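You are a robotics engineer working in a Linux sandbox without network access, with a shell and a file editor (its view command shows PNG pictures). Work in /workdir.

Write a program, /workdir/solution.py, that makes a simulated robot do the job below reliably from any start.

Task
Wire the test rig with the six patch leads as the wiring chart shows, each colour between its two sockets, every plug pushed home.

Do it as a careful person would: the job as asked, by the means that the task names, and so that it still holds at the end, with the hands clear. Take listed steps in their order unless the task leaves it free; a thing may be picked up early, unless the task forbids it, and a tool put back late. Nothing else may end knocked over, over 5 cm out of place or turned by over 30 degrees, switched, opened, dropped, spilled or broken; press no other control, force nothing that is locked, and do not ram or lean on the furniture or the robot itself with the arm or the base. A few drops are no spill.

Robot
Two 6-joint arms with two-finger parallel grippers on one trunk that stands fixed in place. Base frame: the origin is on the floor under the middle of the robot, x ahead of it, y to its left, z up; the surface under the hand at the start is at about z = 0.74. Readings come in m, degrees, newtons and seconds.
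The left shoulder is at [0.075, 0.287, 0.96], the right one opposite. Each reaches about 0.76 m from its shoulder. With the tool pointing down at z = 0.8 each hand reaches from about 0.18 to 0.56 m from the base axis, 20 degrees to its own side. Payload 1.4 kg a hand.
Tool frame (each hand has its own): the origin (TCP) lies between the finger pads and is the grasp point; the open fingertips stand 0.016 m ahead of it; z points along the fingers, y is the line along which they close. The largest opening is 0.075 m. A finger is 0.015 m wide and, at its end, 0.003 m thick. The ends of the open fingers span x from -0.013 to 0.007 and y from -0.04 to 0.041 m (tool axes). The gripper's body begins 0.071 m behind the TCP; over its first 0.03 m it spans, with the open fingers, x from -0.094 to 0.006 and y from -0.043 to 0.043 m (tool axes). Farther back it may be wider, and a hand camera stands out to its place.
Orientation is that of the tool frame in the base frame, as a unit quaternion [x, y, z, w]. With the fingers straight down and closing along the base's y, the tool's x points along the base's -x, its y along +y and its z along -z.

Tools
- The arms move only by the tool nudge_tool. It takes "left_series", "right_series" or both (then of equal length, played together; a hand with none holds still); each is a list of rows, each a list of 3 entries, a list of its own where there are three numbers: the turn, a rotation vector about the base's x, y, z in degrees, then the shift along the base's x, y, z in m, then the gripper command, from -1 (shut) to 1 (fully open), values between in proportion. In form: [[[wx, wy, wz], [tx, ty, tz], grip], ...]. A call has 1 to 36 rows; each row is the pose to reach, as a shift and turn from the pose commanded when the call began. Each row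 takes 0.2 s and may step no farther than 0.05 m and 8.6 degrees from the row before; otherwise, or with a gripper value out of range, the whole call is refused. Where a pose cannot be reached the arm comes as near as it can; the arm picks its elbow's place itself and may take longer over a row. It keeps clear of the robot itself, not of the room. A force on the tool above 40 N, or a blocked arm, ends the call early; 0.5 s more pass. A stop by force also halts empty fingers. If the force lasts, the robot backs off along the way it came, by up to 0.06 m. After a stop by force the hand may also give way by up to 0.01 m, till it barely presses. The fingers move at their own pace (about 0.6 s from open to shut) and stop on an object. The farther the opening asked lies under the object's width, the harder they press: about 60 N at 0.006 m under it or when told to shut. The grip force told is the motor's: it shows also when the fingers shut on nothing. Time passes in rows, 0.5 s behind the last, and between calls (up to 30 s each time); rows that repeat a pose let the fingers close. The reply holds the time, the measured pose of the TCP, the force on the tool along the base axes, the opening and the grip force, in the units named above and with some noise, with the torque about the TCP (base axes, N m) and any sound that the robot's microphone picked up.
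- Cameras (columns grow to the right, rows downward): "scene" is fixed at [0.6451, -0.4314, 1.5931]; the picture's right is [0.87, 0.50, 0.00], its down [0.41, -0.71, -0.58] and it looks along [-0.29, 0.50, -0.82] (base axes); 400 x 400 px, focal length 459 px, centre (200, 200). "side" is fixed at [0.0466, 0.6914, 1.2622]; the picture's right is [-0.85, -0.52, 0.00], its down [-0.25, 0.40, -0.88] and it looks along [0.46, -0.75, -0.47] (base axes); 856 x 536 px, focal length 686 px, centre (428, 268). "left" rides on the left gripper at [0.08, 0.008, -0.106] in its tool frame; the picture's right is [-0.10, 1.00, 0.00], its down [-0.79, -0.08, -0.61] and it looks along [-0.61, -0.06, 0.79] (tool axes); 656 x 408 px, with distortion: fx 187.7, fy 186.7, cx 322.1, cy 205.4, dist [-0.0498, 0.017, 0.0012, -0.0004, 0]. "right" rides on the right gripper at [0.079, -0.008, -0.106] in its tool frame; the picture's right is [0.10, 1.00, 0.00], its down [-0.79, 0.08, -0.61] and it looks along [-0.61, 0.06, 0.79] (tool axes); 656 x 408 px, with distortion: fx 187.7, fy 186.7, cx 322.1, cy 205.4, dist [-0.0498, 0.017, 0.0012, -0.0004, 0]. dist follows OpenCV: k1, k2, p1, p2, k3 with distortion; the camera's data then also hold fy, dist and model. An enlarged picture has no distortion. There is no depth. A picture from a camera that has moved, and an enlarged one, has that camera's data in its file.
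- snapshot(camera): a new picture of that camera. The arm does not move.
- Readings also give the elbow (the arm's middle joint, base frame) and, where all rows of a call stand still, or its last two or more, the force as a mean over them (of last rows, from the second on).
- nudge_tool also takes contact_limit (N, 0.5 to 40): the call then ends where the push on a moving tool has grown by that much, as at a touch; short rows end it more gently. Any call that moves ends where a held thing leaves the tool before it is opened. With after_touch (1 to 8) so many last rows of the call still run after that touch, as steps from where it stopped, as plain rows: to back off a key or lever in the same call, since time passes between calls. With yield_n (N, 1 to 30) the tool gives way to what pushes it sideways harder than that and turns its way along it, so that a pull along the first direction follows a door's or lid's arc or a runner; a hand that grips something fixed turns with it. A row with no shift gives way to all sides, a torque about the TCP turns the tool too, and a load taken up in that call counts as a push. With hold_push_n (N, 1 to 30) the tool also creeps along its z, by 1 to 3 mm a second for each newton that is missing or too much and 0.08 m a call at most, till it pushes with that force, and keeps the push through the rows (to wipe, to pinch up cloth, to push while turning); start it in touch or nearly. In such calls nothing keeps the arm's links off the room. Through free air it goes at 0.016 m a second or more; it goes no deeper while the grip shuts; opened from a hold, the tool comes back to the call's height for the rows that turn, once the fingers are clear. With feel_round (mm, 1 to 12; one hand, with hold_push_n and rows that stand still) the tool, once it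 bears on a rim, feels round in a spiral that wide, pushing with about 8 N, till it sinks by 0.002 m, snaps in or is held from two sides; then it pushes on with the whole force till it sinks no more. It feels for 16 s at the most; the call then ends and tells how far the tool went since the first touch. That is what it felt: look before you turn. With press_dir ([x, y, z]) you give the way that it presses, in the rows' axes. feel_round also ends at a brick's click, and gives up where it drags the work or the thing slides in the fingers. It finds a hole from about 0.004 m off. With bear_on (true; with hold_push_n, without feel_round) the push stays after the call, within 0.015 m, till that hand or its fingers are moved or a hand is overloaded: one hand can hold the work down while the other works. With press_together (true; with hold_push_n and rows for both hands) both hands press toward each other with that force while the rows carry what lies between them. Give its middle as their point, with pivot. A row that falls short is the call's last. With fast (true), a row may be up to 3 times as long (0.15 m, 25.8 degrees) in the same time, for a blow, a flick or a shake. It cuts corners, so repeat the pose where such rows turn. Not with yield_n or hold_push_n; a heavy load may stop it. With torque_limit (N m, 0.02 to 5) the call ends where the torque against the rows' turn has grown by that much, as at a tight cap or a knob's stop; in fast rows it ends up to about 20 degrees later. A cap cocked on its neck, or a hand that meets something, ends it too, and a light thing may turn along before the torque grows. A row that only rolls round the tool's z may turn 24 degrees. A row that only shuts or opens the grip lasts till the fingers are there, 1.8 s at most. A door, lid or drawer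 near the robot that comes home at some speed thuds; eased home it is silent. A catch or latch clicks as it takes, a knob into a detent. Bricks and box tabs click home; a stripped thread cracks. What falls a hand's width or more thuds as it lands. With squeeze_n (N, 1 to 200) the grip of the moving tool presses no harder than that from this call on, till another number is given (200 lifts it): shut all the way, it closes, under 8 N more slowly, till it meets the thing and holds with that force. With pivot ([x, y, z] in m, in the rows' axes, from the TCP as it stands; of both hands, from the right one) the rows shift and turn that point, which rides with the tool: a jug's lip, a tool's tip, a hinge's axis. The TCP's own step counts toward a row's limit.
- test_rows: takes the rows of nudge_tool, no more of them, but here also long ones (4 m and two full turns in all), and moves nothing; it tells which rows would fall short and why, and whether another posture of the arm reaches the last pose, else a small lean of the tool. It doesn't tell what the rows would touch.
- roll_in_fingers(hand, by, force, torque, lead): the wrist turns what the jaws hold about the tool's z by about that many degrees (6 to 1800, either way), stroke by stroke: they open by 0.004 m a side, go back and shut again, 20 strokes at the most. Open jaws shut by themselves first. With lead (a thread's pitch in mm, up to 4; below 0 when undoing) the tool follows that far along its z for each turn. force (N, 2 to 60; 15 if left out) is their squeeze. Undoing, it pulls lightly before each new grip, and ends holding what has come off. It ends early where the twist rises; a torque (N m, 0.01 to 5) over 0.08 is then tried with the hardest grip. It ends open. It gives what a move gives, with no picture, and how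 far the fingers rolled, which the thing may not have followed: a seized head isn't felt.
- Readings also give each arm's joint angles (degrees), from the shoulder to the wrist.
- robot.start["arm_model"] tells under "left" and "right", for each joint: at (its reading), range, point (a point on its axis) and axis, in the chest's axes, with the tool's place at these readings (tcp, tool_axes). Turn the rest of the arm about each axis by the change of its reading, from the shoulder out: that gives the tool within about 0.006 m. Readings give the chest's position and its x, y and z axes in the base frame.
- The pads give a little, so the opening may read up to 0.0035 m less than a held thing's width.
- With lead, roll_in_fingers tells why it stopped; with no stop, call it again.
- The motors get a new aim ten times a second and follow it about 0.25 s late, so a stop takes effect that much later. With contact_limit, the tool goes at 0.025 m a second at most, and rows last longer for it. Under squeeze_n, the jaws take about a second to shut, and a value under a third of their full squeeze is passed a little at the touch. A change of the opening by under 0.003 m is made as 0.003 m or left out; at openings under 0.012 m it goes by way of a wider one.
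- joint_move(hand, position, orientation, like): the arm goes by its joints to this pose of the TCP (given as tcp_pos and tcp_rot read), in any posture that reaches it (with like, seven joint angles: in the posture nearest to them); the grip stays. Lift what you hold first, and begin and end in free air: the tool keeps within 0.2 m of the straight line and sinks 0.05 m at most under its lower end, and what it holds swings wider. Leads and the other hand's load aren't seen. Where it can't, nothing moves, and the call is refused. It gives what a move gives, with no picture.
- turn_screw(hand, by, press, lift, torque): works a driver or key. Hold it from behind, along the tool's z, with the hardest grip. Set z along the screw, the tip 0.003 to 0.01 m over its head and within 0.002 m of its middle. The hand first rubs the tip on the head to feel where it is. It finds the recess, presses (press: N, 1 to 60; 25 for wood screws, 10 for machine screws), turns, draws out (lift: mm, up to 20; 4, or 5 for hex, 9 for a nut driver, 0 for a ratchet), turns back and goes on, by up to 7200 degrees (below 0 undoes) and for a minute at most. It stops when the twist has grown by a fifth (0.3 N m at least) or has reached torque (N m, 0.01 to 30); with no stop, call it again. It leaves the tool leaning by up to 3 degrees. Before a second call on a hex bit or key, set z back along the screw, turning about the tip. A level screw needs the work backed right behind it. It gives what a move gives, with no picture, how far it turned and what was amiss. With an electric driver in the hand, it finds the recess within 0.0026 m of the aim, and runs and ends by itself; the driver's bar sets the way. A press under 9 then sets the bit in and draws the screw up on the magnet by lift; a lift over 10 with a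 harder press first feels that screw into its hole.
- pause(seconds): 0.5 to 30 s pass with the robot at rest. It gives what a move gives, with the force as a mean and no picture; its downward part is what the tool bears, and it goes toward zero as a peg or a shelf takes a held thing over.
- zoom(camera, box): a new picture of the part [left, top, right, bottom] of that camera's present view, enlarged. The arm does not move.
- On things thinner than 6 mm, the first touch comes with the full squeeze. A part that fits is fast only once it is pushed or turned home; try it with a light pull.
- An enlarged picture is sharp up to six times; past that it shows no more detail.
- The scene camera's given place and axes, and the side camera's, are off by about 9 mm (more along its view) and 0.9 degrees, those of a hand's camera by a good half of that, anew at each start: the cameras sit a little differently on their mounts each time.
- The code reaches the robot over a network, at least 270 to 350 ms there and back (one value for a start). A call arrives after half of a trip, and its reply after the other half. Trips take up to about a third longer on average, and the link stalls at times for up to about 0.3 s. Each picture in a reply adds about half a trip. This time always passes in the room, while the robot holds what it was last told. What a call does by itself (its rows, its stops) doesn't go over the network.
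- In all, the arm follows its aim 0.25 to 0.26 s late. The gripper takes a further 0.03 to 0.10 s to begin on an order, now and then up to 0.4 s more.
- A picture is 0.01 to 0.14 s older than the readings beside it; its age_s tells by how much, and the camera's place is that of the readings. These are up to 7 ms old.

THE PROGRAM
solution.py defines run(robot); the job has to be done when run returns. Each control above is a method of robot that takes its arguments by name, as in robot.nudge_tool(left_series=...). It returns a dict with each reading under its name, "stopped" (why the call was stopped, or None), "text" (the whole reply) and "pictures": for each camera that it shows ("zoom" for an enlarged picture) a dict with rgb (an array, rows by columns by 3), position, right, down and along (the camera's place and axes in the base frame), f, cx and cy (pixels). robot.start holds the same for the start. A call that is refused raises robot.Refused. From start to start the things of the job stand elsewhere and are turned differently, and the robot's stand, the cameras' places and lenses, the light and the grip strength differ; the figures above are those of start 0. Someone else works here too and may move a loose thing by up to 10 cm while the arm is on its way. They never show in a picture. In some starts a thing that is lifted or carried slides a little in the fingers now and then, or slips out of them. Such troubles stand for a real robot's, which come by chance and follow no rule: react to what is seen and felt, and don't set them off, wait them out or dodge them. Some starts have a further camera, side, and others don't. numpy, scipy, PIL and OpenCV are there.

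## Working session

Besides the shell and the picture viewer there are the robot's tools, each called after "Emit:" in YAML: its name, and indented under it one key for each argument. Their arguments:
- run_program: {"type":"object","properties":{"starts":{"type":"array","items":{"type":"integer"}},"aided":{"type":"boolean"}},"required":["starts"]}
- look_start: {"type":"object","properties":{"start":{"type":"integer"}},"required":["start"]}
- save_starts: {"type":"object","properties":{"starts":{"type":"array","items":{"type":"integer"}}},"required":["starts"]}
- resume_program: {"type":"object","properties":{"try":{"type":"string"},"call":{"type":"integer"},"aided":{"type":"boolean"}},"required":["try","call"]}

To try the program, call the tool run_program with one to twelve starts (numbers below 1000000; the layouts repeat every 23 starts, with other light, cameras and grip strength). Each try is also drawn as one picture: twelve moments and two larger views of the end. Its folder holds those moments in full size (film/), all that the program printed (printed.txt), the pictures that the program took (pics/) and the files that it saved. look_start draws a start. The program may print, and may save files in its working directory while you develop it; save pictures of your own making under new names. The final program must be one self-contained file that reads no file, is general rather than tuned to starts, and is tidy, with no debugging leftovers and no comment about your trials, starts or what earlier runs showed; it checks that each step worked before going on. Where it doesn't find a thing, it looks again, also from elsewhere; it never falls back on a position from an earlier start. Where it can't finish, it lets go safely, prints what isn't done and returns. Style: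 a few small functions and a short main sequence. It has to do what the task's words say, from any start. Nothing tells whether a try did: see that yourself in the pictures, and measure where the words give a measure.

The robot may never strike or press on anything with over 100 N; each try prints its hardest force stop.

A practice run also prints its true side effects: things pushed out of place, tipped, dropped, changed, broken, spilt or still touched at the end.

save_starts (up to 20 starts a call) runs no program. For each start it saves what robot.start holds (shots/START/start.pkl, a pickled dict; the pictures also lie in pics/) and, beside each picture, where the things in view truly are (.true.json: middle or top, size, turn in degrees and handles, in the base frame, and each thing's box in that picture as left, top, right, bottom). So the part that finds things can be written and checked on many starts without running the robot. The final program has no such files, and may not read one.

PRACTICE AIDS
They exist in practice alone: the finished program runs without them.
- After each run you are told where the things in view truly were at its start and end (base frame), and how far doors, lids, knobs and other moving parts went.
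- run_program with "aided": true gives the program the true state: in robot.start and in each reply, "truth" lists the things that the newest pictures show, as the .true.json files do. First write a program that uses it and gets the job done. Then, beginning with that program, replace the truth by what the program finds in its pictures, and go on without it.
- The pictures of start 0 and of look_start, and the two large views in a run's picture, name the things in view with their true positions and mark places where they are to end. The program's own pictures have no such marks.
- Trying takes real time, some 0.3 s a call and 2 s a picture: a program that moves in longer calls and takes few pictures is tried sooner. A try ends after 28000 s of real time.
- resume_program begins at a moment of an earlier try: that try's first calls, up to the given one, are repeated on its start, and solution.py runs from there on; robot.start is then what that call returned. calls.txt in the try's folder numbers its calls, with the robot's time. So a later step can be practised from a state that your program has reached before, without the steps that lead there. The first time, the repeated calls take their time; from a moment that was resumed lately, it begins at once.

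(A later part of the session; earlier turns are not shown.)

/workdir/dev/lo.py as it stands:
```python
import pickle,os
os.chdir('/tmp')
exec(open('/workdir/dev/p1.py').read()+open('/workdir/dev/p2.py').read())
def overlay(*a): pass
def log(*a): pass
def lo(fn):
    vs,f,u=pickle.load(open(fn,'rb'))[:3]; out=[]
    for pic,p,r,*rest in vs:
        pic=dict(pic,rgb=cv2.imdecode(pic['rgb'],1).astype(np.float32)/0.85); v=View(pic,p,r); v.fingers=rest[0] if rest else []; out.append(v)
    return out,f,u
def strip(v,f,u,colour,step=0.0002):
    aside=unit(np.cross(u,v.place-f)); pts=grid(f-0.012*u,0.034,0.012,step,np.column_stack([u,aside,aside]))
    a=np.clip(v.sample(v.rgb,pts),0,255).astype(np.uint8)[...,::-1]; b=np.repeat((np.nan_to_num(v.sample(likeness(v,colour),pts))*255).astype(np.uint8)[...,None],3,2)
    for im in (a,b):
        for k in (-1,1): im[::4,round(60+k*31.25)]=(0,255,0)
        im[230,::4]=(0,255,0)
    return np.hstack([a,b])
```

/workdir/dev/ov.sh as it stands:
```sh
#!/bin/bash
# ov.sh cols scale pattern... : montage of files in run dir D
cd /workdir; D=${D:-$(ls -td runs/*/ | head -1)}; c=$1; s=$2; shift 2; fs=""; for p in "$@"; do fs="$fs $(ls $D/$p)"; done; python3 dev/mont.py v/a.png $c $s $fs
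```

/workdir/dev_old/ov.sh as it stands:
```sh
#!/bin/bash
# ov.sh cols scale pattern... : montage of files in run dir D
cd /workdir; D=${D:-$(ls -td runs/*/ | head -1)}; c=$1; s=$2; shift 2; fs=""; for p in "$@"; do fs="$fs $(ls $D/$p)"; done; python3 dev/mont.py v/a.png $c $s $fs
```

```bash
cd /workdir && cat dev/p3.py
```

```text
# ---------------------------------------------------------------- picking plugs up and laying them down

# A lying plug's axis passes through this point of the tool, so far behind the body's front.
PAD, REAR_GRIP = np.array([0.001, 0.0, 0.011]), 0.0245
HOVER = 0.06 * Z


class Setback(Exception):
    """A step did not work."""


def require(condition, otherwise):
    if not condition:
        raise Setback(otherwise)


def slant(way):
    """How many degrees a direction in the tool's axes points from the fingers toward the camera's side."""
    return np.degrees(np.arctan2(way[..., 0], way[..., 2]))


def look_round(bench, name, spot):
    """A wide picture of the table round a spot, from the named hand if the spot is on its side."""
    name = name if spot[1] * SIDE[name] > -0.1 else OTHER[name]
    yaw, lean = choices(range(120, 241, 15), range(-30, 16, 5))
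    places, rots = looking_at(spot, leaning(yaw, lean), 0.32)
    best = np.argmin(bench.strain(name, places, rots, gap=0.08) + abs(lean - 10) / 200 + abs(yaw - 180) / 1000)
    bench.bring(name, (places[best], rots[best]))
    return bench.look(name, spot, 0.16)


def loose_plugs(bench, view, colour, spot, half):
    """What looks like a plug of this colour round the spot and is not one that stands in a socket."""
    standing = [view.at_level(bench.socket(socket) + 0.015 * Z, spot[2]) for socket, each in bench.wired.items()
                if each == colour]
    return [(match, middle, way) for match, middle, way in lying_plugs(view, likeness(view, colour), spot, half)
            if all(distance(middle, each) > 0.02 for each in standing) and bench.to_rig(middle)[0] < CHART_FOOT + 0.05]


def table_spots(bench):
    return [bench.on_table((x, y)) for y in (0.0, -0.28, 0.28) for x in (0.3, 0.52)]


def survey_table(bench):
    """Notes roughly where each lead lies."""
    best = {}
    for spot in table_spots(bench):
        view = look_round(bench, "left" if spot[1] > 0 else "right", spot)
        for colour in COLOURS:
            plugs = loose_plugs(bench, view, colour, spot, 0.2)[:4]
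            for (match, middle, way), (other_match, other, other_way) in itertools.product(plugs, plugs):
                score = match + other_match * (0 < distance(middle, other) < 0.06 and way @ other_way > 0.8)
                if score > best.get(colour, 0):
                    best[colour], bench.last_seen[colour] = score, bench.on_table((middle + other * (score > match)) / (1 + (score > match)))
    log(bench.last_seen)  #D


def best_grasp(bench, name, front, way):
    """The strain and the pose of the best hold on a plug's rear that leaves its front free."""
    about, lean = choices((0, 180), range(-35, 16, 5))
    rots = leaning(np.degrees(np.arctan2(way[1], way[0])) + about, lean)
    places, slants = front - REAR_GRIP * way - rots @ PAD, slant(way @ rots)
    cost = (bench.strain(name, places, rots, gap=0.008) + bench.strain(name, places + HOVER, rots) + abs(lean) / 400
            + np.maximum(slants - 95, 0) / 20 + np.maximum(-62 - slants, 0) / 20)
    return cost.min(), (places[cost.argmin()], rots[cost.argmin()])


def locate(bench, views, colour, near):
    """A loose plug's front and direction from two close views; it may lie raised or tilted."""
    fronts, ways, doubt = [], [], []
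    rise, tilt, slide, flip = (each[:, None] for each in choices(np.arange(-4, 56, 2) / 1000, range(-20, 71, 10),
                                                                 np.arange(-6, 7, 2) / 1000, (1, -1)))
    for view in views:
        for _, middle, way in loose_plugs(bench, view, colour, near, 0.06)[:2]:
            ways.append(turn(tilt * flip * unit(np.cross(way, middle - view.place))) @ way * flip)
            fronts.append(view.at_level(middle, middle[2] + rise) + (BODY_LENGTH / 2 + slide) * ways[-1])
            doubt.append((abs(rise) * 2 + abs(tilt) / 500 + 3 * distance(middle, near))[:, 0])
    require(fronts, "the plug is not where it was seen")

    def on_the_table(front, way):
        return 0.7 * np.arcsinh([(front[2] - near[2]) / 0.001, way[2] / 0.05])

    front, way, sides, end = fit_plug(views, colour, *map(np.concatenate, (fronts, ways, doubt)), on_the_table)
    log('  located', front, way, 'up', front[2] - near[2], sides, end)  #D
    require(sides > 0.55 and end > 0.3, "what was seen is no plug")
    return front, way


def pick(bench, name, colour, middle, way):
    """Takes a close look at what seemed a plug, and picks it up by its rear."""
    arm = bench.arms[name]
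    arm.opening = OPEN
    place, rot = best_grasp(bench, name, middle + BODY_LENGTH / 2 * way, way)[1]
    asides = place + HOVER + np.outer((0.07, -0.07), rot[:, 1])
    views = []
    for viewpoint in (asides[bench.strain(name, asides, np.array([rot, rot]), 30, 0.06).argmin()], place + HOVER):
        bench.bring(name, (viewpoint, rot))
        views.append(bench.look(name, middle, 0.055))
    front, way = locate(bench, views, colour, middle)
    bench.last_seen[colour] = bench.on_table(front)
    cost, (place, rot) = best_grasp(bench, name, front, way)
    log('  grasp', name, cost, place, slant(way @ rot))  #D
    require(cost < 1.5, "the plug is out of reach")
    if np.linalg.norm(turn_between(arm.pose()[1], rot)) > 20 or distance(arm.pose()[0], place + HOVER) > 0.025:
        bench.travel(**{name: (place + HOVER, rot)})
    bench.settle(name, (place + 0.014 * Z, rot), 0.002)
    bench.move(name, (place, rot), 0.005)
    bench.grip(name, SHUT)
    log('  shut', bench.reply['time'], (arm.pose()[0] - place) * 1000, arm.width)  #D
    place, rot = arm.pose()
    arm.plug = (front - place) @ rot * [1, 0, 1], unit(way @ rot * [1, 0, 1])
    if not arm.holds():
        bench.grip(name, OPEN)
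    bench.shift(name, HOVER)
    require(arm.holds(), "the fingers missed the plug")


def lay_down(bench, name, taker):
    """Lays the held plug on the table before the rig, where the taker can pick it up."""
    arm = bench.arms[name]
    front, way = arm.plug
    lean = np.clip(np.sign(slant(way)) * 90 - slant(way), -35, 15)
    options = []
    for x, y, yaw in itertools.product((-0.2, -0.16, -0.12), np.arange(-0.2, 0.21, 0.04), range(90, 271, 15)):
        rot = leaning(yaw, lean)
        spot = bench.on_table((max(bench.rig[0] + x, 0.27), y))
        lowest = min((rot @ point)[2] for point in (front + PIN_LENGTH * way + 0.004 * Z @ rot, front, PAD))
        place = spot - rot @ front * [1, 1, 0] - (lowest - 0.002) * Z
        cost = bench.strain(name, place, rot, gap=0.015) + bench.strain(name, place + HOVER, rot)
        if cost < 0.3:
            cost += best_grasp(bench, taker, spot, unit(rot @ way * [1, 1, 0]))[0]
            options.append((cost + abs(y - 0.12 * SIDE[taker]) + abs(x + 0.16) + abs(yaw - 180) / 1000, spot, place, rot))
    _, spot, place, rot = min(options, key=lambda option: option[0])
    log('  lay down', name, _, spot, rot @ way)  #D
    bench.bring(name, (place + HOVER, rot))
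    bench.move(name, (place, rot), 0.015)
    bench.grip(name, OPEN)
    bench.shift(name, HOVER)
    return spot


def fetch(bench, name, colour):
    """Finds a loose plug of this colour and picks it up, with the named hand if that reaches it; tells the hand."""
    last = bench.last_seen.get(colour, table_spots(bench)[0])
    for spot in [last] + sorted(table_spots(bench), key=lambda spot: distance(spot, last)):
        view = look_round(bench, name, spot)
        options = [(best_grasp(bench, hand, middle + BODY_LENGTH / 2 * way, way)[0] + 0.6 * (hand != name) - 3 * match,
                    hand, middle, way) for match, middle, way in loose_plugs(bench, view, colour, spot, 0.2)[:4] for hand in SIDE
                   if all(distance(middle, each) > 0.012 for each in bench.false_plugs)]
        log('  options', [(round(c, 2), h, m[:2].round(3).tolist(), w[:2].round(1).tolist()) for c, h, m, w in options])  #D
        if options:
            _, hand, middle, way = min(options, key=lambda option: option[0])
            bench.false_plugs.append(middle)
            pick(bench, hand, colour, middle, way)
            bench.false_plugs.clear()
            return hand
    bench.false_plugs.clear()
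    raise Setback("no loose plug was found")


# ---------------------------------------------------------------- turning a plug in the fingers

def end_on(degrees):
    """The hold for plugging in, with this slant: the body's front and the pin's direction in the tool's axes."""
    way = turn(np.multiply.outer(degrees, Y)) @ Z
    return np.array([0.001, 0.0, 0.016]) + 0.013 * way, way


def measure_held(arm, colour, views, twists):
    """Finds from views, given in the tool's axes, how the plug lies in the fingers; tells whether it was seen."""
    front, way = arm.plug
    grip, across = front - 0.02 * way, np.cross(Y, way)
    twist, slide, shift = choices(twists, range(-10, 11), range(-5, 6))
    ways = turn(np.outer(twist, Y)) @ way
    fronts = grip + (0.02 + slide[:, None] / 1000) * ways + np.outer(shift / 1000, across)

    def as_expected(found, found_way):
        moved = 1000 * (found - 0.02 * found_way - grip)
        return [150 * found[1], 30 * found_way[1], np.arcsinh(moved @ across), 0.3 * np.arcsinh(moved @ way),
                np.arcsinh(20 * found_way @ across)]

    *plug, sides, end = fit_plug(views, colour, fronts, ways, abs(twist) / 150 + abs(slide) / 100 + abs(shift) / 40, as_expected)
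    log('  held', (plug[0] - front) * 1000, 'slant', round(slant(way), 1), round(slant(plug[1]), 1), 'y', plug[1][1], sides, end)  #D
    if end > 0.3:
        arm.plug = plug
    return end > 0.3


def look_at_held(bench, name, camera):
    """A picture of the plug in the named hand, in that hand's axes."""
    arm = bench.arms[name]
    return bench.look(camera, carried(arm.plug[0], *arm.pose())[0], 0.04).relative(*arm.pose())


def vise(pose, plug, side):
    """The helping hand's pose that grips, from this side, the front of a plug held by a hand at this pose."""
    front, way = plug
    rot = axes(-way, unit(side * (Y - way * way[..., 1:2])))
    return pose[0] + (pose[1] @ (front - rot @ [-0.002, 0.0, 0.011])[..., None])[..., 0], pose[1] @ rot


def backed(pose, length):
    return pose[0] - length * pose[1][..., 2], pose[1]


def meeting(bench, name, hold, near):
    """A pose for the holding hand at which the other can take the plug and turn it, and the side it comes from."""
    arm, helper = bench.arms[name], bench.arms[OTHER[name]]
    yaw, pitch, roll = (each[:, None] for each in choices(range(-40, 41, 10), range(105, 161, 9), range(-170, 181, 10)))
    rots = turn(yaw * Z) @ turn(pitch * Y) @ turn(roll * Z)
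    spots = np.column_stack(choices(np.arange(0.28, 0.47, 0.03), np.arange(-0.2, 0.21, 0.04), (0.87, 0.9)))
    best = (np.inf,)
    for spot in sorted(spots, key=lambda spot: distance(spot, near)):
        if 4 * distance(spot, near) > best[0]:
            break
        for side in (1, -1):
            pose = spot + 0 * rots[:, 0], rots
            grips = [vise(pose, plug, side) for plug in (arm.plug, hold)]
            margin = np.min([arm.margin(*pose)] + [helper.margin(*backed(grip, back)) for grip in grips for back in (0, 0.05)], axis=0)
            keep = np.argsort(-margin)[:80]
            gap = np.min([bench.clearance(places[keep], turns[keep]) for places, turns in [pose] + grips], axis=0)
            cost = (np.maximum(1 - margin[keep] / 15, 0) ** 2 + np.maximum(1 - gap / 0.07, 0) ** 2) * 3 + 4 * distance(spot, near)
            best = min(best, (cost.min(), (spot, rots[keep[cost.argmin()]]), side), key=lambda option: option[0])
    log('  meeting', best[0], near, best[1][0], best[1][1][:, 2], best[2])  #D
    return best[1:]


def rolling(pose, start, hold, side, count):
    """The helping hand's poses that turn a plug about its rear from one hold to another."""
    parts = np.arange(1, count + 1)[:, None] / count
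    ways = turn(parts * (slant(hold[1]) - slant(start[1])) * Y) @ start[1]
    rears = (1 - parts) * (start[0] - 0.025 * start[1]) + parts * (hold[0] - 0.025 * hold[1])
    return vise(pose, (rears + (0.025 + 0.006 * np.sin(np.pi * parts)) * ways, ways), side)


def regrip(bench, name, colour, hold, near):
    """The other hand holds the plug by its front and turns it, so that this hand can take it end-on."""
    arm, helper = bench.arms[name], bench.arms[OTHER[name]]
    pose, side = meeting(bench, name, hold, near)
    helper.opening = OPEN
    bench.bring(name, pose)
    bench.travel(**{helper.name: backed(vise(pose, arm.plug, side), 0.05)})
    require(arm.holds(), "the plug slipped out")
    measure_held(arm, colour, [look_at_held(bench, name, camera) for camera in SIDE], range(-32, 33, 4))
    error = bench.settle(helper.name, vise(arm.pose(), arm.plug, side))
    place, rot = arm.pose()
    helper.plug = (place + rot @ arm.plug[0] - helper.pose()[0]) @ helper.pose()[1] * [1, 0, 1], -X
    bench.grip(helper.name, SHUT)
    log('  vise', bench.reply['time'], error, helper.plug[0], helper.width); scene(bench, pose[0], 0.3)  #D
    require(helper.holds(), "the helping hand missed the plug")
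    bench.grip(name, 0.028)
    bench.follow({helper.name: functools.partial(rolling, arm.pose(), arm.plug, hold, side)}, 10)
    rot = vise(arm.pose(), hold, side)[1]
    error = bench.settle(helper.name, (carried(hold[0], *arm.pose())[0] - rot @ helper.plug[0], rot))
    arm.plug = (carried(helper.plug[0], *helper.pose())[0] - arm.pose()[0]) @ arm.pose()[1] * [1, 0, 1], hold[1]
    bench.grip(name, SHUT)
    log('  regrip', bench.reply['time'], error, (arm.plug[0] - hold[0]) * 1000, arm.width)  #D
    require(arm.holds(), "the plug was missed in changing the grip")
    bench.grip(helper.name, OPEN)
    bench.move(helper.name, backed(helper.pose(), 0.05))


# ---------------------------------------------------------------- plugging in

FIRST_PUSH, PUSHES = 11, (24, 29, 33, 37, 43)


def stance(bench, name, socket):
    """The cost, the plug's slant and the hand's heading for plugging into this socket with this hand."""
    hole = bench.socket(socket)
    degrees, yaw = choices(range(20, 46, 5), range(110, 251, 10))
    rots = leaning(yaw, -degrees)
    places = hole - (rots @ end_on(degrees)[0][..., None])[..., 0]
    facing = np.degrees(np.arctan2(*(hole - arm_base(name))[1::-1])) + 180
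    cost = (bench.strain(name, places, rots, gap=0.006) + 2 * bench.strain(name, places + 0.08 * Z, rots, 14)
            + (degrees - 20) / 60 + abs(yaw - facing) / 300 + abs(yaw - 180 - bench.rig[3]) / 600)
    return cost.min(), degrees[cost.argmin()], yaw[cost.argmin()]


def upright(arm, yaw, tip):
    """The tool's pose that has the held plug upright with its pin's tip at this point."""
    front, way = arm.plug
    rot = leaning(yaw, -slant(way)) @ turn(np.degrees(way[1]) * np.cross(Y, way))
    return tip - rot @ (front + PIN_LENGTH * way), rot


def push(bench, name, yaw, hole, depth, force):
    """Presses down with this force on a plug whose pin is about this deep; tells how deep it is then."""
    arm = bench.arms[name]
    joints = arm.joints_for(*upright(arm, yaw, hole - depth * Z))
    command = joints + levers(name, joints, hole, -force * Z) * (MOTOR_GIVE + GEAR_GIVE)
    rows = int(abs(command - arm.command).max() / 1.2) + 3
    bench.play({name: list(np.linspace(arm.command, command, rows)[1:]) + [command] * 2})
    place, rot = arm.pose_at(arm.reading - GEAR_GIVE * (arm.command - arm.reading) / MOTOR_GIVE)
    tip = place + rot @ (arm.plug[0] + PIN_LENGTH * arm.plug[1])
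    log('  push', bench.reply['time'], force, (tip - hole) @ turn(yaw * Z) * 1000, bench.reply[name + '_force'], arm.width)  #D
    return hole[2] - tip[2]


def enter(bench, name, colour, socket, yaw):
    """Aims the pin at the socket's ring as the hand's camera sees both, and sets it in; tells where the hole is."""
    arm, hole = bench.arms[name], bench.socket(socket)
    bench.bring(name, upright(arm, yaw, hole + HOVER))
    views = [look_at_held(bench, name, name)]
    for ahead, aside in ((0, 0), (3, 0), (-3, 0), (0, 2.5), (0, -2.5), (6, 0), (-6, 0)):
        require(arm.holds(), "the plug slipped out")
        bench.move(name, upright(arm, yaw, hole + 0.014 * Z), 0.015)
        view = bench.look(name, hole + 0.01 * Z, 0.04)
        measure_held(arm, colour, views + [view.relative(*arm.pose())], (0,))
        ring, match = ring_middle(view, hole)
        log('  ring', (ring - hole) * 1000, match)  #D
        hole, views = ring if match > 0.75 else hole, []
        aim = hole + turn(yaw * Z) @ [ahead / 1000, aside / 1000, 0]
        error = bench.settle(name, upright(arm, yaw, aim + 0.003 * Z), 0.0012)
        bench.move(name, upright(arm, yaw, aim - 0.004 * Z), 0.003)
        log('  down', error, (carried(arm.plug[0] + PIN_LENGTH * arm.plug[1], *arm.pose())[0] - hole) @ turn(yaw * Z) * 1000)  #D
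        if push(bench, name, yaw, aim, 0.006, FIRST_PUSH) > 0.004:
            return aim, hole
        scene(bench, hole, 0.04)  #D
        push(bench, name, yaw, aim, 0, 0)
    raise Setback("the pin did not find the socket")


def gap_under(bench, name, colour, hole):
    """How far the body of the plug in this socket stands above the box, or None if no plug is seen there."""
    view = bench.look(name, hole + 0.008 * Z, 0.035)
    gaps = np.arange(-2, 14) / 1000

    def on_axis(front, way):
        return np.r_[3000 * (front - hole)[:2], 100 * way[:2]]

    front, _, sides, end = fit_plug([view], colour, hole + np.outer(gaps, Z), np.outer(0 * gaps - 1, Z), 10 * abs(gaps), on_axis)
    log('  gap', (front - hole) * 1000, sides, end)  #D
    return front[2] - hole[2] if end > 0.3 else None


def press_home(bench, name, colour, yaw, aim, hole):
    """Pushes the plug till it snaps home, lets go of it, and looks whether it sits on the box."""
    for force in PUSHES:
        depth = push(bench, name, yaw, aim, PIN_LENGTH, force)
        if "snap" in bench.reply["text"] or depth < 0.006:
            break
    push(bench, name, yaw, aim, min(depth, PIN_LENGTH - 0.002), 0)
    require(depth > 0.009, "the plug does not go in")
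    bench.grip(name, OPEN)
    gap = gap_under(bench, name, colour, hole)
    bench.shift(name, 0.08 * Z, 0.02)
```

```bash
cd /workdir && ls runs | tail -12; ls shots/3 shots/3/pics; nproc; free -g; cat dev/mont.py dev/mk.sh dev/ed.py; python3 dev/mont.py v/a.png 3 1.0 shots/0/pics/*scene.png shots/3/pics/*scene.png shots/7/pics/*scene.png shots/11/pics/*scene.png shots/15/pics/*scene.png shots/19/pics/*scene.png
```

```text
010_start0
011_start0
012_start0
013_start0
014_start0
015_start0
016_start0
017_start0
017_start2
018_start0
019_start0
020_start0
shots/3:
pics
start.pkl

shots/3/pics:
000_left.json
000_left.png
000_left.true.json
000_right.json
000_right.png
000_right.true.json
000_scene.json
000_scene.png
000_scene.true.json
000_side.json
000_side.png
000_side.true.json
2
               total        used        free      shared  buff/cache   available
Mem:               3           0           3           0           0           3
Swap:              0           0           0
import sys,cv2,numpy as np
out=sys.argv[1]; cols=int(sys.argv[2]); sc=float(sys.argv[3]); fs=sys.argv[4:]
ims=[cv2.imread(f) for f in fs]
ims=[cv2.resize(i,None,fx=sc,fy=sc,interpolation=cv2.INTER_AREA if sc<1 else cv2.INTER_CUBIC) for i in ims]
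h=max(i.shape[0] for i in ims); w=max(i.shape[1] for i in ims)
rows=-(-len(ims)//cols); M=np.zeros((rows*h,cols*w,3),np.uint8)
for k,(i,f) in enumerate(zip(ims,fs)):
    i=i.copy(); cv2.putText(i,f.split('/')[-1][:-4],(4,14),0,0.45,(0,255,255),1)
    M[k//cols*h:k//cols*h+i.shape[0],k%cols*w:k%cols*w+i.shape[1]]=i
cv2.imwrite(out,M)
#!/bin/bash
cd /workdir; cat "$@" > solution.py; python3 -m py_compile solution.py
def edit(fn,*pairs):
    fn='/workdir/dev/'+fn; s=open(fn).read()
    for a,b in zip(pairs[::2],pairs[1::2]):
        assert s.count(a)==1,(s.count(a),a)
        s=s.replace(a,b)
    open(fn,'w').write(s)
def between(fn,start,end,new):
    fn='/workdir/dev/'+fn; s=open(fn).read()
    a=s.index(start); b=s.index(end,a) if end else len(s)
    open(fn,'w').write(s[:a]+new+s[b:])
```

View /workdir/v/a.png

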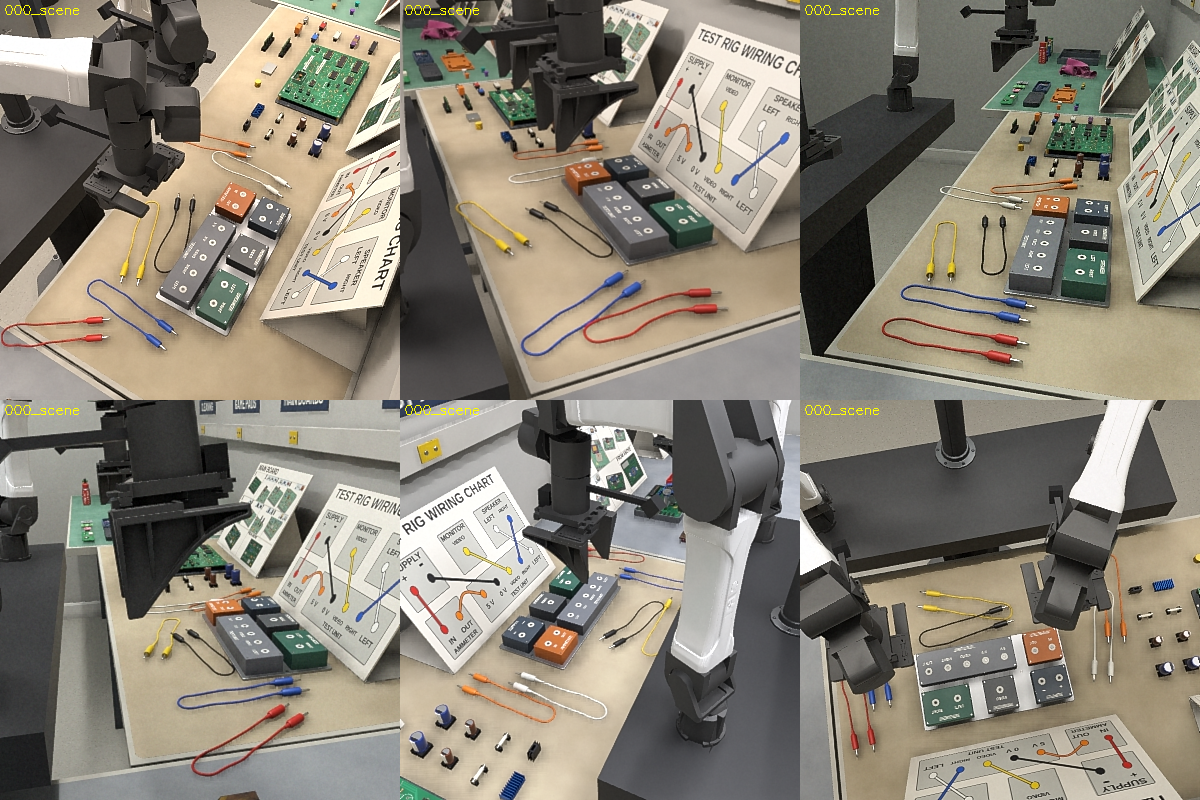

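```bash
cd /workdir && ls runs/019_start0 | grep -v '^o[0-9]*.pkl' | tr '\n' ' '; ls runs/019_start0/film; grep -c . runs/019_start0/log.txt; grep -n -E '==|SETBACK|NOTE' runs/019_start0/log.txt | cut -c1-150 | head -70
```

```text
calls.txt film film.png log.txt o001_black.jpg o002_black.jpg o003_scene.jpg o004_black.jpg o005_scene.jpg o006_black.jpg o007_scene.jpg o008_black.jpg o009_scene.jpg o010_black.jpg o011_scene.jpg o012_black.jpg o013_scene.jpg o014_black.jpg o015_scene.jpg o016_black.jpg o017_scene.jpg o018_scene.jpg o019_black.jpg o020_black.jpg o021_scene.jpg o022_black.jpg o023_black.jpg o024_scene.jpg o025_black.jpg o026_scene.jpg o027_black.jpg o028_scene.jpg o029_black.jpg o030_scene.jpg o031_black.jpg o032_scene.jpg o033_blue.jpg o034_blue.jpg o035_scene.jpg o036_blue.jpg o037_blue.jpg o038_scene.jpg o039_blue.jpg o040_scene.jpg o041_scene.jpg o042_scene.jpg o043_blue.jpg o044_scene.jpg o045_white.jpg o046_white.jpg o047_scene.jpg o048_white.jpg o049_scene.jpg o050_white.jpg o051_scene.jpg o052_white.jpg o053_scene.jpg o054_white.jpg o055_scene.jpg o056_white.jpg o057_scene.jpg o058_scene.jpg o059_white.jpg o060_scene.jpg o061_orange.jpg o062_orange.jpg o063_scene.jpg o064_scene.jpg o065_orange.jpg o066_orange.jpg o067_scene.jpg o068_scene.jpg o069_orange.jpg o070_orange.jpg o071_scene.jpg o072_scene.jpg o073_orange.jpg o074_scene.jpg o075_scene.jpg o076_scene.jpg o077_orange.jpg o078_orange.jpg o079_scene.jpg o080_scene.jpg o081_orange.jpg o082_orange.jpg o083_scene.jpg o084_orange.jpg o085_scene.jpg o086_orange.jpg o087_scene.jpg o088_orange.jpg o089_scene.jpg o090_orange.jpg o091_scene.jpg o092_orange.jpg o093_scene.jpg o094_orange.jpg o095_scene.jpg o096_orange.jpg o097_orange.jpg o098_scene.jpg o099_red.jpg o100_red.jpg o101_scene.jpg o102_red.jpg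 o103_red.jpg o104_scene.jpg o105_red.jpg o106_scene.jpg o107_red.jpg o108_scene.jpg o109_red.jpg o110_scene.jpg o111_red.jpg o112_scene.jpg o113_red.jpg o114_scene.jpg o115_red.jpg o116_scene.jpg o117_red.jpg o118_scene.jpg o119_scene.jpg o120_red.jpg o121_red.jpg o122_scene.jpg o123_red.jpg o124_scene.jpg o125_red.jpg o126_scene.jpg o127_red.jpg o128_scene.jpg o129_red.jpg o130_scene.jpg o131_red.jpg o132_red.jpg o133_scene.jpg o134_red.jpg o135_red.jpg o136_scene.jpg o137_scene.jpg o138_red.jpg o139_scene.jpg o140_scene.jpg o141_red.jpg o142_scene.jpg o143_scene.jpg pics printed.txt solution.py state_1090.pkl state_1185.pkl state_277.pkl state_332.pkl state_377.pkl state_447.pkl state_524.pkl state_592.pkl state_704.pkl state_871.pkl 00_0s.png
01_58s.png
02_109s.png
03_175s.png
04_277s.png
05_428s.png
06_692s.png
07_857s.png
08_1054s.png
09_1299s.png
10_1601s.png
11_1941s.png
678
1:== 255.7 black 0 V left 0.0838 20 150 [0.4433, -0.0242, 0.7769]
45:SETBACK 396.0 the pin did not find the socket
47:== 410.0 black 0 V left 0.0838 20 150 [0.4433, -0.0242, 0.7769]
60:NOTE 472.7 None ['heard: snap']
65:== 479.8 black supply - left 0.054 20 160 [0.5077, 0.0786, 0.7769]
70:SETBACK 506.6 the fingers missed the plug
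71:== 512.7 black supply - left 0.054 20 160 [0.5077, 0.0786, 0.7769]
74:SETBACK 529.8 what was seen is no plug
75:== 537.4 black supply - left 0.054 20 160 [0.5077, 0.0786, 0.7769]
78:SETBACK 554.6 what was seen is no plug
79:== 561.6 black supply - left 0.054 20 160 [0.5077, 0.0786, 0.7769]
82:SETBACK 580.8 what was seen is no plug
84:== 588.0 blue right right 0.0581 20 200 [0.443, -0.1022, 0.7769]
97:NOTE 655.4 None ['heard: snap']
102:== 662.7 blue speaker right right 0.0337 20 200 [0.5069, -0.1374, 0.7769]
105:SETBACK 673.4 what was seen is no plug
106:== 680.6 blue speaker right right 0.0337 20 200 [0.5069, -0.1374, 0.7769]
111:SETBACK 704.1 the plug is not where it was seen
112:== 710.8 blue speaker right right 0.0337 20 200 [0.5069, -0.1374, 0.7769]
117:SETBACK 733.7 the plug is not where it was seen
118:== 740.5 blue speaker right right 0.0337 20 200 [0.5069, -0.1374, 0.7769]
126:SETBACK 768.6 what was seen is no plug
128:== 775.7 white left right 0.0421 20 200 [0.4429, -0.1412, 0.7769]
134:NOTE 798.4 None ["left hand out of reach, approached as far as the arm can: row 1 (row 1: the arm would meet the robot's body; short by 0.005 m an
137:SETBACK 815.5 what was seen is no plug
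138:== 822.5 white left right 0.0421 20 200 [0.4429, -0.1412, 0.7769]
142:NOTE 836.3 None ["right hand out of reach, approached as far as the arm can: row 1 (row 1: the arm would meet the robot's body; short by 0.011 m a
143:NOTE 837.4 None ["right hand out of reach, approached as far as the arm can: row 1 (row 1: the arm would meet the robot's body; short by 0.015 m a
144:NOTE 838.4 None ["right hand out of reach, approached as far as the arm can: row 1 (row 1: the arm would meet the robot's body; short by 0.015 m a
145:NOTE 839.5 None ["right hand out of reach, approached as far as the arm can: row 1 (row 1: the arm would meet the robot's body; short by 0.011 m a
147:SETBACK 844.2 the fingers missed the plug
148:NOTE 847.5 None ['left hand out of reach, approached as far as the arm can: row 3 (row 3: joint 4 at its end (1 is at the shoulder); short by 0.00
149:== 850.3 white left right 0.0421 20 200 [0.4429, -0.1412, 0.7769]
151:NOTE 863.3 None ["right hand out of reach, approached as far as the arm can: row 2 (row 2: the arm would meet the robot's body; short by 0.026 m a
153:SETBACK 863.3 what was seen is no plug
154:== 870.4 white left right 0.0421 20 200 [0.4429, -0.1412, 0.7769]
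158:NOTE 887.1 None ["right hand out of reach, approached as far as the arm can: row 1 (row 1: the arm would meet the robot's body; short by 0.014 m a
159:NOTE 888.1 None ["right hand out of reach, approached as far as the arm can: row 1 (row 1: the arm would meet the robot's body; short by 0.015 m a
160:NOTE 889.2 None ["right hand out of reach, approached as far as the arm can: row 1 (row 1: the arm would meet the robot's body; short by 0.016 m a
161:NOTE 890.3 None ["right hand out of reach, approached as far as the arm can: row 1 (row 1: the arm would meet the robot's body; short by 0.012 m a
163:SETBACK 894.9 the fingers missed the plug
165:== 901.0 white speaker left right 0.0497 20 200 [0.507, -0.0934, 0.7769]
170:NOTE 920.3 None ["right hand out of reach, approached as far as the arm can: row 1 (row 1: the arm would meet the robot's body; short by 0.015 m a
171:NOTE 921.4 None ["right hand out of reach, approached as far as the arm can: row 1 (row 1: the arm would meet the robot's body; short by 0.015 m a
172:NOTE 922.5 None ["right hand out of reach, approached as far as the arm can: row 1 (row 1: the arm would meet the robot's body; short by 0.015 m a
173:NOTE 923.5 None ["right hand out of reach, approached as far as the arm can: row 1 (row 1: the arm would meet the robot's body; short by 0.011 m a
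175:SETBACK 928.2 the fingers missed the plug
176:== 934.2 white speaker left right 0.0497 20 200 [0.507, -0.0934, 0.7769]
180:NOTE 949.8 None ["left hand out of reach, approached as far as the arm can: row 10 (row 10: the arm would meet the robot's body; short by 0.015 m 
182:SETBACK 952.0 what was seen is no plug
183:== 959.0 white speaker left right 0.0497 20 200 [0.507, -0.0934, 0.7769]
185:SETBACK 972.0 the plug is not where it was seen
186:== 978.8 white speaker left right 0.0497 20 200 [0.507, -0.0934, 0.7769]
190:NOTE 998.1 None ["left hand out of reach, approached as far as the arm can: row 2 (row 2: the arm would meet the robot's body; short by 0.02 m and
192:SETBACK 998.1 what was seen is no plug
194:== 1005.2 orange 5 V left 0.0719 20 150 [0.4434, 0.0148, 0.7769]
200:NOTE 1027.1 None ["left hand out of reach, approached as far as the arm can: row 5 (row 5: the arm would meet the robot's body; short by 0.026 m a
203:NOTE 1045.1 None ['right hand out of reach, approached as far as the arm can: row 10 (row 10: joint 6 at its end (1 is at the shoulder); short by 
204:NOTE 1046.2 None ['right hand out of reach, approached as far as the arm can: row 1 (row 1: joint 6 at its end (1 is at the shoulder); short by 0.
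205:NOTE 1047.3 None ['right hand out of reach, approached as far as the arm can: row 1 (row 1: joint 6 at its end (1 is at the shoulder); short by 0.
206:NOTE 1048.4 None ['right hand out of reach, approached as far as the arm can: row 1 (row 1: joint 6 at its end (1 is at the shoulder); short by 0.
208:SETBACK 1050.0 the plug was missed in changing the grip
210:== 1065.6 orange 5 V left 0.0719 20 150 [0.4434, 0.0148, 0.7769]
218:SETBACK 1102.8 the helping hand missed the plug
220:== 1120.5 orange 5 V left 0.0719 20 150 [0.4434, 0.0148, 0.7769]
228:SETBACK 1157.3 the helping hand missed the plug
230:== 1175.0 orange 5 V left 0.0719 20 150 [0.4434, 0.0148, 0.7769]
233:SETBACK 1186.0 what was seen is no plug
235:== 1193.4 orange ammeter out left 0.0498 20 150 [0.4437, 0.0788, 0.7769]
237:SETBACK 1209.1 the plug is not where it was seen
```

```bash
cd /workdir && D=runs/019_start0 dev/ov.sh 3 0.62 o003_scene.jpg o021_scene.jpg o024_scene.jpg o035_scene.jpg o038_scene.jpg o098_scene.jpg o101_scene.jpg o137_scene.jpg o143_scene.jpg; python3 -c "
import cv2;print(cv2.imread('/workdir/v/a.png').shape)"
```

```text
(744, 744, 3)
```

View /workdir/v/a.png

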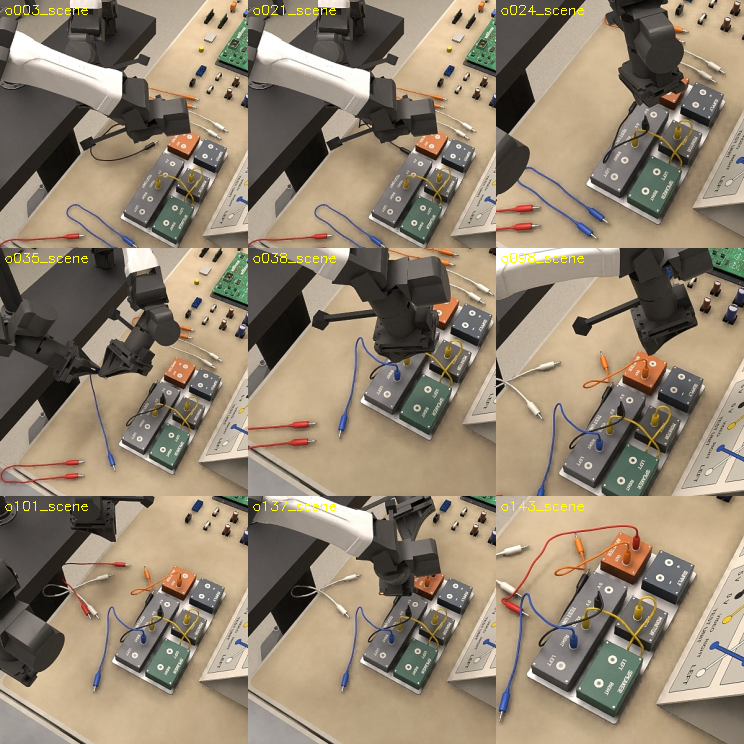

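```bash
cd /workdir && cat dev/t12.py | head -40; ls -la /tmp/bo.pkl; grep -h -E '==|held|ring|down|push|gap|NOTE.*snap' runs/018_start0/log.txt runs/019_start0/log.txt | grep -v 'lay down' | awk '/==/{h=$0;next}{if(h!=""&&/ring/){print h;h=""};print}' | cut -c1-130 | python3 -c "
import sys,re
for l in sys.stdin:
    print(re.sub(r'(-?\d+\.\d)\d+',r'\1',l.rstrip()))" | grep -v -E 'push [0-9.]+ 0 ' | head -120
```

```text
exec(open('/workdir/dev/lo.py').read())
import re
np.set_printoptions(suppress=True,precision=3,linewidth=200)
data=pickle.load(open('/workdir/runs/020_start0/probe.pkl','rb')); B=[]; OK=[]
for poses,t in data:
    m=re.search(r'short: row ([\d, ]+)\(row (\d+): ([^;]*);( short by ([\d.]+) m)?',t)
    if not m: OK+=poses; continue
    rows=[int(x)-4 for x in m.group(1).replace(',',' ').split()]; rows=[r for r in rows if r>=0]
    if 'body' not in m.group(3): print(t[:150]); continue
    if not rows: OK+=poses; continue
    if rows[0]>0 and rows[-1]==14: OK+=poses[:rows[0]]; B.append(poses[rows[0]])
    else: print('?',rows)
print(len(B),len(OK))
def pts(P,R):
    q=inverse_kinematics('right',P,R); j=chain('right',q)[2]
    return dict(cam=P+R@[0.09,0,-0.115],body=P+R@[-0.094,0,-0.085],j5=j[4],j4=j[3],elb=j[2],tip=P)
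for P,R in sorted(B,key=lambda p:p[0][1])[:60]:
    d=pts(P,R); k=sorted(('cam','body','j5','j4','tip'),key=lambda k:d[k][0])[:2]; print(*[f'{a} {d[a]}' for a in k])
pickle.dump((B,OK),open('/tmp/bo.pkl','wb'))
-rw-r--r-- 1 agent agent 124026 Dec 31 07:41 /tmp/bo.pkl
  held [-0.3, 0.2, 0.7] slant 90.4 89.4 y 0.0 0.5 0.5
  held [-0.8, 0.0, -1.8] slant 20.0 19.8 y -0.0 0.0 1.0
== 97.3 yellow video right 0.0 20 210 [0.4, -0.0, 0.7]
  ring [0.0, -1.0, 0.0] 0.9
  down [0.0] [1.9, -0.4, -1.8]
  push 164.4 11 [0.7, -1.3, -7.2] [1.0, 0.3, 11.1] 0.0
NOTE 167.3 None ['heard: snap']
  push 167.3 33 [3.7, -1.9, -19.7] [1.4, 0.2, 31.9] 0.0
  gap [-0.0, 0.1, 0.7] 0.2 1.0
  held [-0.2, 0.3, 2.7] slant 89.9 89.2 y -0.0 0.5 1.0
  held [-0.0, 0.2, 0.4] slant 20.0 19.7 y 0.0 0.2 0.8
== 175.0 yellow monitor video right 0.0 20 210 [0.5, -0.0, 0.7]
  ring [-0.1, -0.5, 0.0] 0.9
  down [0.0] [0.4, 0.5, -1.3]
  push 244.5 11 [-0.9, -1.0, -8.7] [4.1, 2.8, 11.0] 0.0
NOTE 247.6 None ['heard: snap']
  push 247.6 33 [2.0, -2.0, -21.9] [0.7, 0.7, 31.0] 0.0
  gap [-0.0, 0.1, 0.1] 0.5 1.0
  held [-0.5, 0.3, -0.9] slant 91.5 92.2 y 0.0 0.4 0.6
  held [0.0, 0.5, 0.2] slant 20.0 19.9 y 0.0 0.1 0.7
== 255.7 black 0 V left 0.0 20 150 [0.4, -0.0, 0.7]
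  ring [0.2, 0.5, 0.0] 0.9
  down [0.0] [-1.7, 0.7, 1.2]
  push 321.9 11 [-3.3, 1.4, 2.1] [3.3, -2.1, 14.8] 0.0
  held [0.0, 0.0, 0.0] slant 19.9 19.9 y 0.0 0.0 1.0
  ring [0.2, -0.5, 0.0] 0.8
  down [0.0] [3.3, 0.3, 1.3]
  push 334.2 11 [-0.8, 1.3, 2.2] [-0.7, 0.6, 12.7] 0.0
  held [-0.0, -0.1, 0.0] slant 19.9 19.9 y 0.0 0.1 1.0
  ring [-0.5, 0.3, 0.0] 0.9
  down [0.0] [-3.2, 0.4, 1.2]
  push 345.4 11 [-1.6, 1.5, 1.9] [2.0, -2.3, 14.8] 0.0
  held [-0.0, 0.1, 0.0] slant 19.9 19.9 y 0.0 0.1 1.0
  ring [0.1, -0.5, 0.0] 0.8
  down [0.0] [-1.2, 2.5, 1.0]
  push 357.6 11 [-2.8, 1.2, 2.1] [2.3, -1.0, 14.5] 0.0
  held [-0.0, -0.0, 0.0] slant 19.9 19.8 y -0.0 0.1 1.0
  ring [0.4, 0.0, 0.0] 0.8
  down [0.0] [0.8, -2.7, 1.2]
  push 368.6 11 [-0.2, 1.1, 1.8] [0.3, 0.5, 13.3] 0.0
  held [-0.0, 0.0, 0.0] slant 19.8 19.7 y 0.0 0.1 1.0
  ring [1.5, -0.8, 0.0] 0.8
  down [0.0] [6.4, 0.3, 1.0]
  push 380.8 11 [-0.9, 1.6, 1.9] [0.2, -0.9, 13.3] 0.0
  held [-0.0, -0.0, 0.0] slant 19.7 19.6 y -0.0 0.1 1.0
  ring [-1.4, 1.2, 0.0] 0.9
  down [0.0] [-7.8, -0.2, 1.2]
  push 393.1 11 [-2.9, 0.8, 1.8] [-3.1, 2.2, 12.1] 0.0
  held [-1.7, 0.2, -1.1] slant 91.4 92.3 y 0.0 0.4 0.8
  held [0.0, 0.9, -0.0] slant 20.0 20.0 y -0.0 0.1 0.6
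== 410.0 black 0 V left 0.0 20 150 [0.4, -0.0, 0.7]
  ring [-0.0, 0.0, 0.0] 0.9
  down [0.0] [1.4, -0.0, -2.5]
  push 470.2 11 [-0.3, 0.6, -8.7] [2.4, -2.6, 10.7] 0.0
NOTE 472.7 None ['heard: snap']
  push 472.7 24 [2.0, 0.8, -15.2] [1.0, -2.3, 24.5] 0.0
  gap [-0.0, -0.1, 0.3] 0.6 1.0
  held [-1.0, -0.0, -0.2] slant -61.0 -60.8 y 0.0 0.3 0.7
  held [-0.4, 0.3, -0.4] slant 20.0 19.6 y 0.0 0.2 1.0
== 588.0 blue right right 0.0 20 200 [0.4, -0.1, 0.7]
  ring [-0.3, -0.5, 0.0] 0.4
  down [0.0] [-0.2, 0.3, -2.9]
  push 652.9 11 [-1.4, -0.2, -9.4] [1.7, 0.0, 8.7] 0.0
NOTE 655.4 None ['heard: snap']
  push 655.4 24 [0.9, 0.0, -17.4] [-0.8, 0.3, 23.4] 0.0
  gap [0.1, -0.1, 0.5] 0.4 1.0
  held [-2.7, 3.2, 1.2] slant -60.0 -59.8 y 0.0 0.2 0.6
  held [-1.4, 0.4, -0.6] slant 92.0 92.6 y 0.0 0.3 0.5
  held [-0.5, 0.5, -0.8] slant 91.9 92.9 y 0.0 0.3 0.5
  held [-2.2, 0.9, 1.2] slant -59.2 -58.3 y 0.0 0.2 0.2
  held [-0.8, -2.4, 0.1] slant -57.9 -58.2 y 0.0 0.3 0.6
  held [-0.7, 0.5, -0.8] slant 20.0 19.5 y -0.0 0.4 0.6
== 1303.1 orange ammeter out right 0.0 20 220 [0.4, 0.0, 0.7]
  ring [0.7, -1.5, 0.0] 0.6
  down [0.0] [4.4, 2.9, -0.5]
  push 1372.2 11 [2.7, 0.9, 0.2] [-1.9, -2.0, 14.6] 0.0
  held [0.1, -0.0, 0.4] slant 19.5 19.6 y -0.0 0.3 0.5
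  ring [0.6, -0.9, 0.0] 0.5
  down [0.0] [3.1, 2.6, -1.1]
  push 1384.7 11 [-2.2, 0.4, -0.4] [1.5, 2.1, 16.2] 0.0
  held [-0.0, 0.0, -0.0] slant 19.6 19.5 y -0.0 0.3 0.2
  ring [-0.0, -0.4, 0.0] 0.5
  down [0.0] [2.7, 1.5, -1.1]
  push 1397.4 11 [4.2, 0.4, -0.4] [1.0, 1.4, 16.2] 0.0
  held [0.2, -0.0, 0.4] slant 19.6 19.7 y -0.0 0.2 0.2
  ring [-0.6, -0.7, 0.0] 0.6
  down [0.0] [2.9, 1.9, -1.5]
  push 1409.9 11 [1.2, -1.1, -0.2] [1.8, 2.2, 16.1] 0.0
  held [1.0, 0.1, 2.7] slant 19.6 19.7 y 0.0 0.3 0.2
  ring [0.2, -1.2, 0.0] 0.6
  down [0.0] [4.9, -1.2, -1.6]
  push 1422.5 11 [2.8, 0.6, -0.5] [-0.8, -1.1, 13.7] 0.0
  held [1.0, -0.1, 2.7] slant 19.6 19.6 y -0.0 0.3 0.2
  ring [-0.1, -0.5, 0.0] 0.5
  down [0.0] [5.6, 0.9, -0.6]
  push 1435.0 11 [-2.3, 0.4, -0.4] [1.2, 2.4, 16.1] 0.0
  held [-0.1, 0.0, -0.1] slant 19.6 19.5 y -0.0 0.3 0.5
  ring [0.1, -0.6, 0.0] 0.6
  down [0.0] [-0.9, -0.1, -5.3]
  push 1447.6 11 [3.5, -1.1, -11.1] [-2.1, -1.5, 11.8] 0.0
NOTE 1449.4 stopped in row 5 (right hand): the force on the tool passed its limit at 40 N (the readings are from after the stop);
  push 1449.4 24 [5.6, -1.5, -16.4] [-0.8, -1.7, 2.1] 0.0
  gap [0.0, -0.0, 0.8] 0.0 1.0
  held [3.1, 2.0, -2.3] slant 91.2 93.2 y 0.0 0.6 0.4
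  held [-0.2, 1.0, 0.0] slant 20.0 19.7 y -0.0 0.1 0.8
== 1511.3 red ammeter in left 0.0 20 170 [0.4, 0.1, 0.7]
  ring [-0.4, -0.2, 0.0] 0.7
  down [0.0] [-9.8, 5.2, 1.9]
  push 1580.8 11 [-12.0, 7.7, -1.4] [0.7, -0.7, 10.3] 0.0
  held [-0.2, -0.5, -0.3] slant 19.7 19.5 y -0.0 0.1 0.8
  ring [0.8, 1.0, 0.0] 0.6
  down [0.0] [0.5, 2.3, 0.5]
  push 1593.3 11 [-3.9, 5.2, -2.6] [-0.5, 0.0, 12.5] 0.0
  held [0.0, 0.0, 0.1] slant 19.5 19.5 y -0.0 0.1 1.0
  ring [-0.0, -0.2, 0.0] 0.7
  down [0.0] [-3.9, 3.8, -1.1]
  push 1605.8 11 [-1.6, 4.4, -2.7] [0.1, -0.3, 11.8] 0.0
  held [-0.0, -0.0, -0.0] slant 19.5 19.5 y -0.0 0.1 1.0
  ring [-0.0, -0.5, 0.0] 0.7
  down [0.0] [-2.2, 2.9, -0.7]
```

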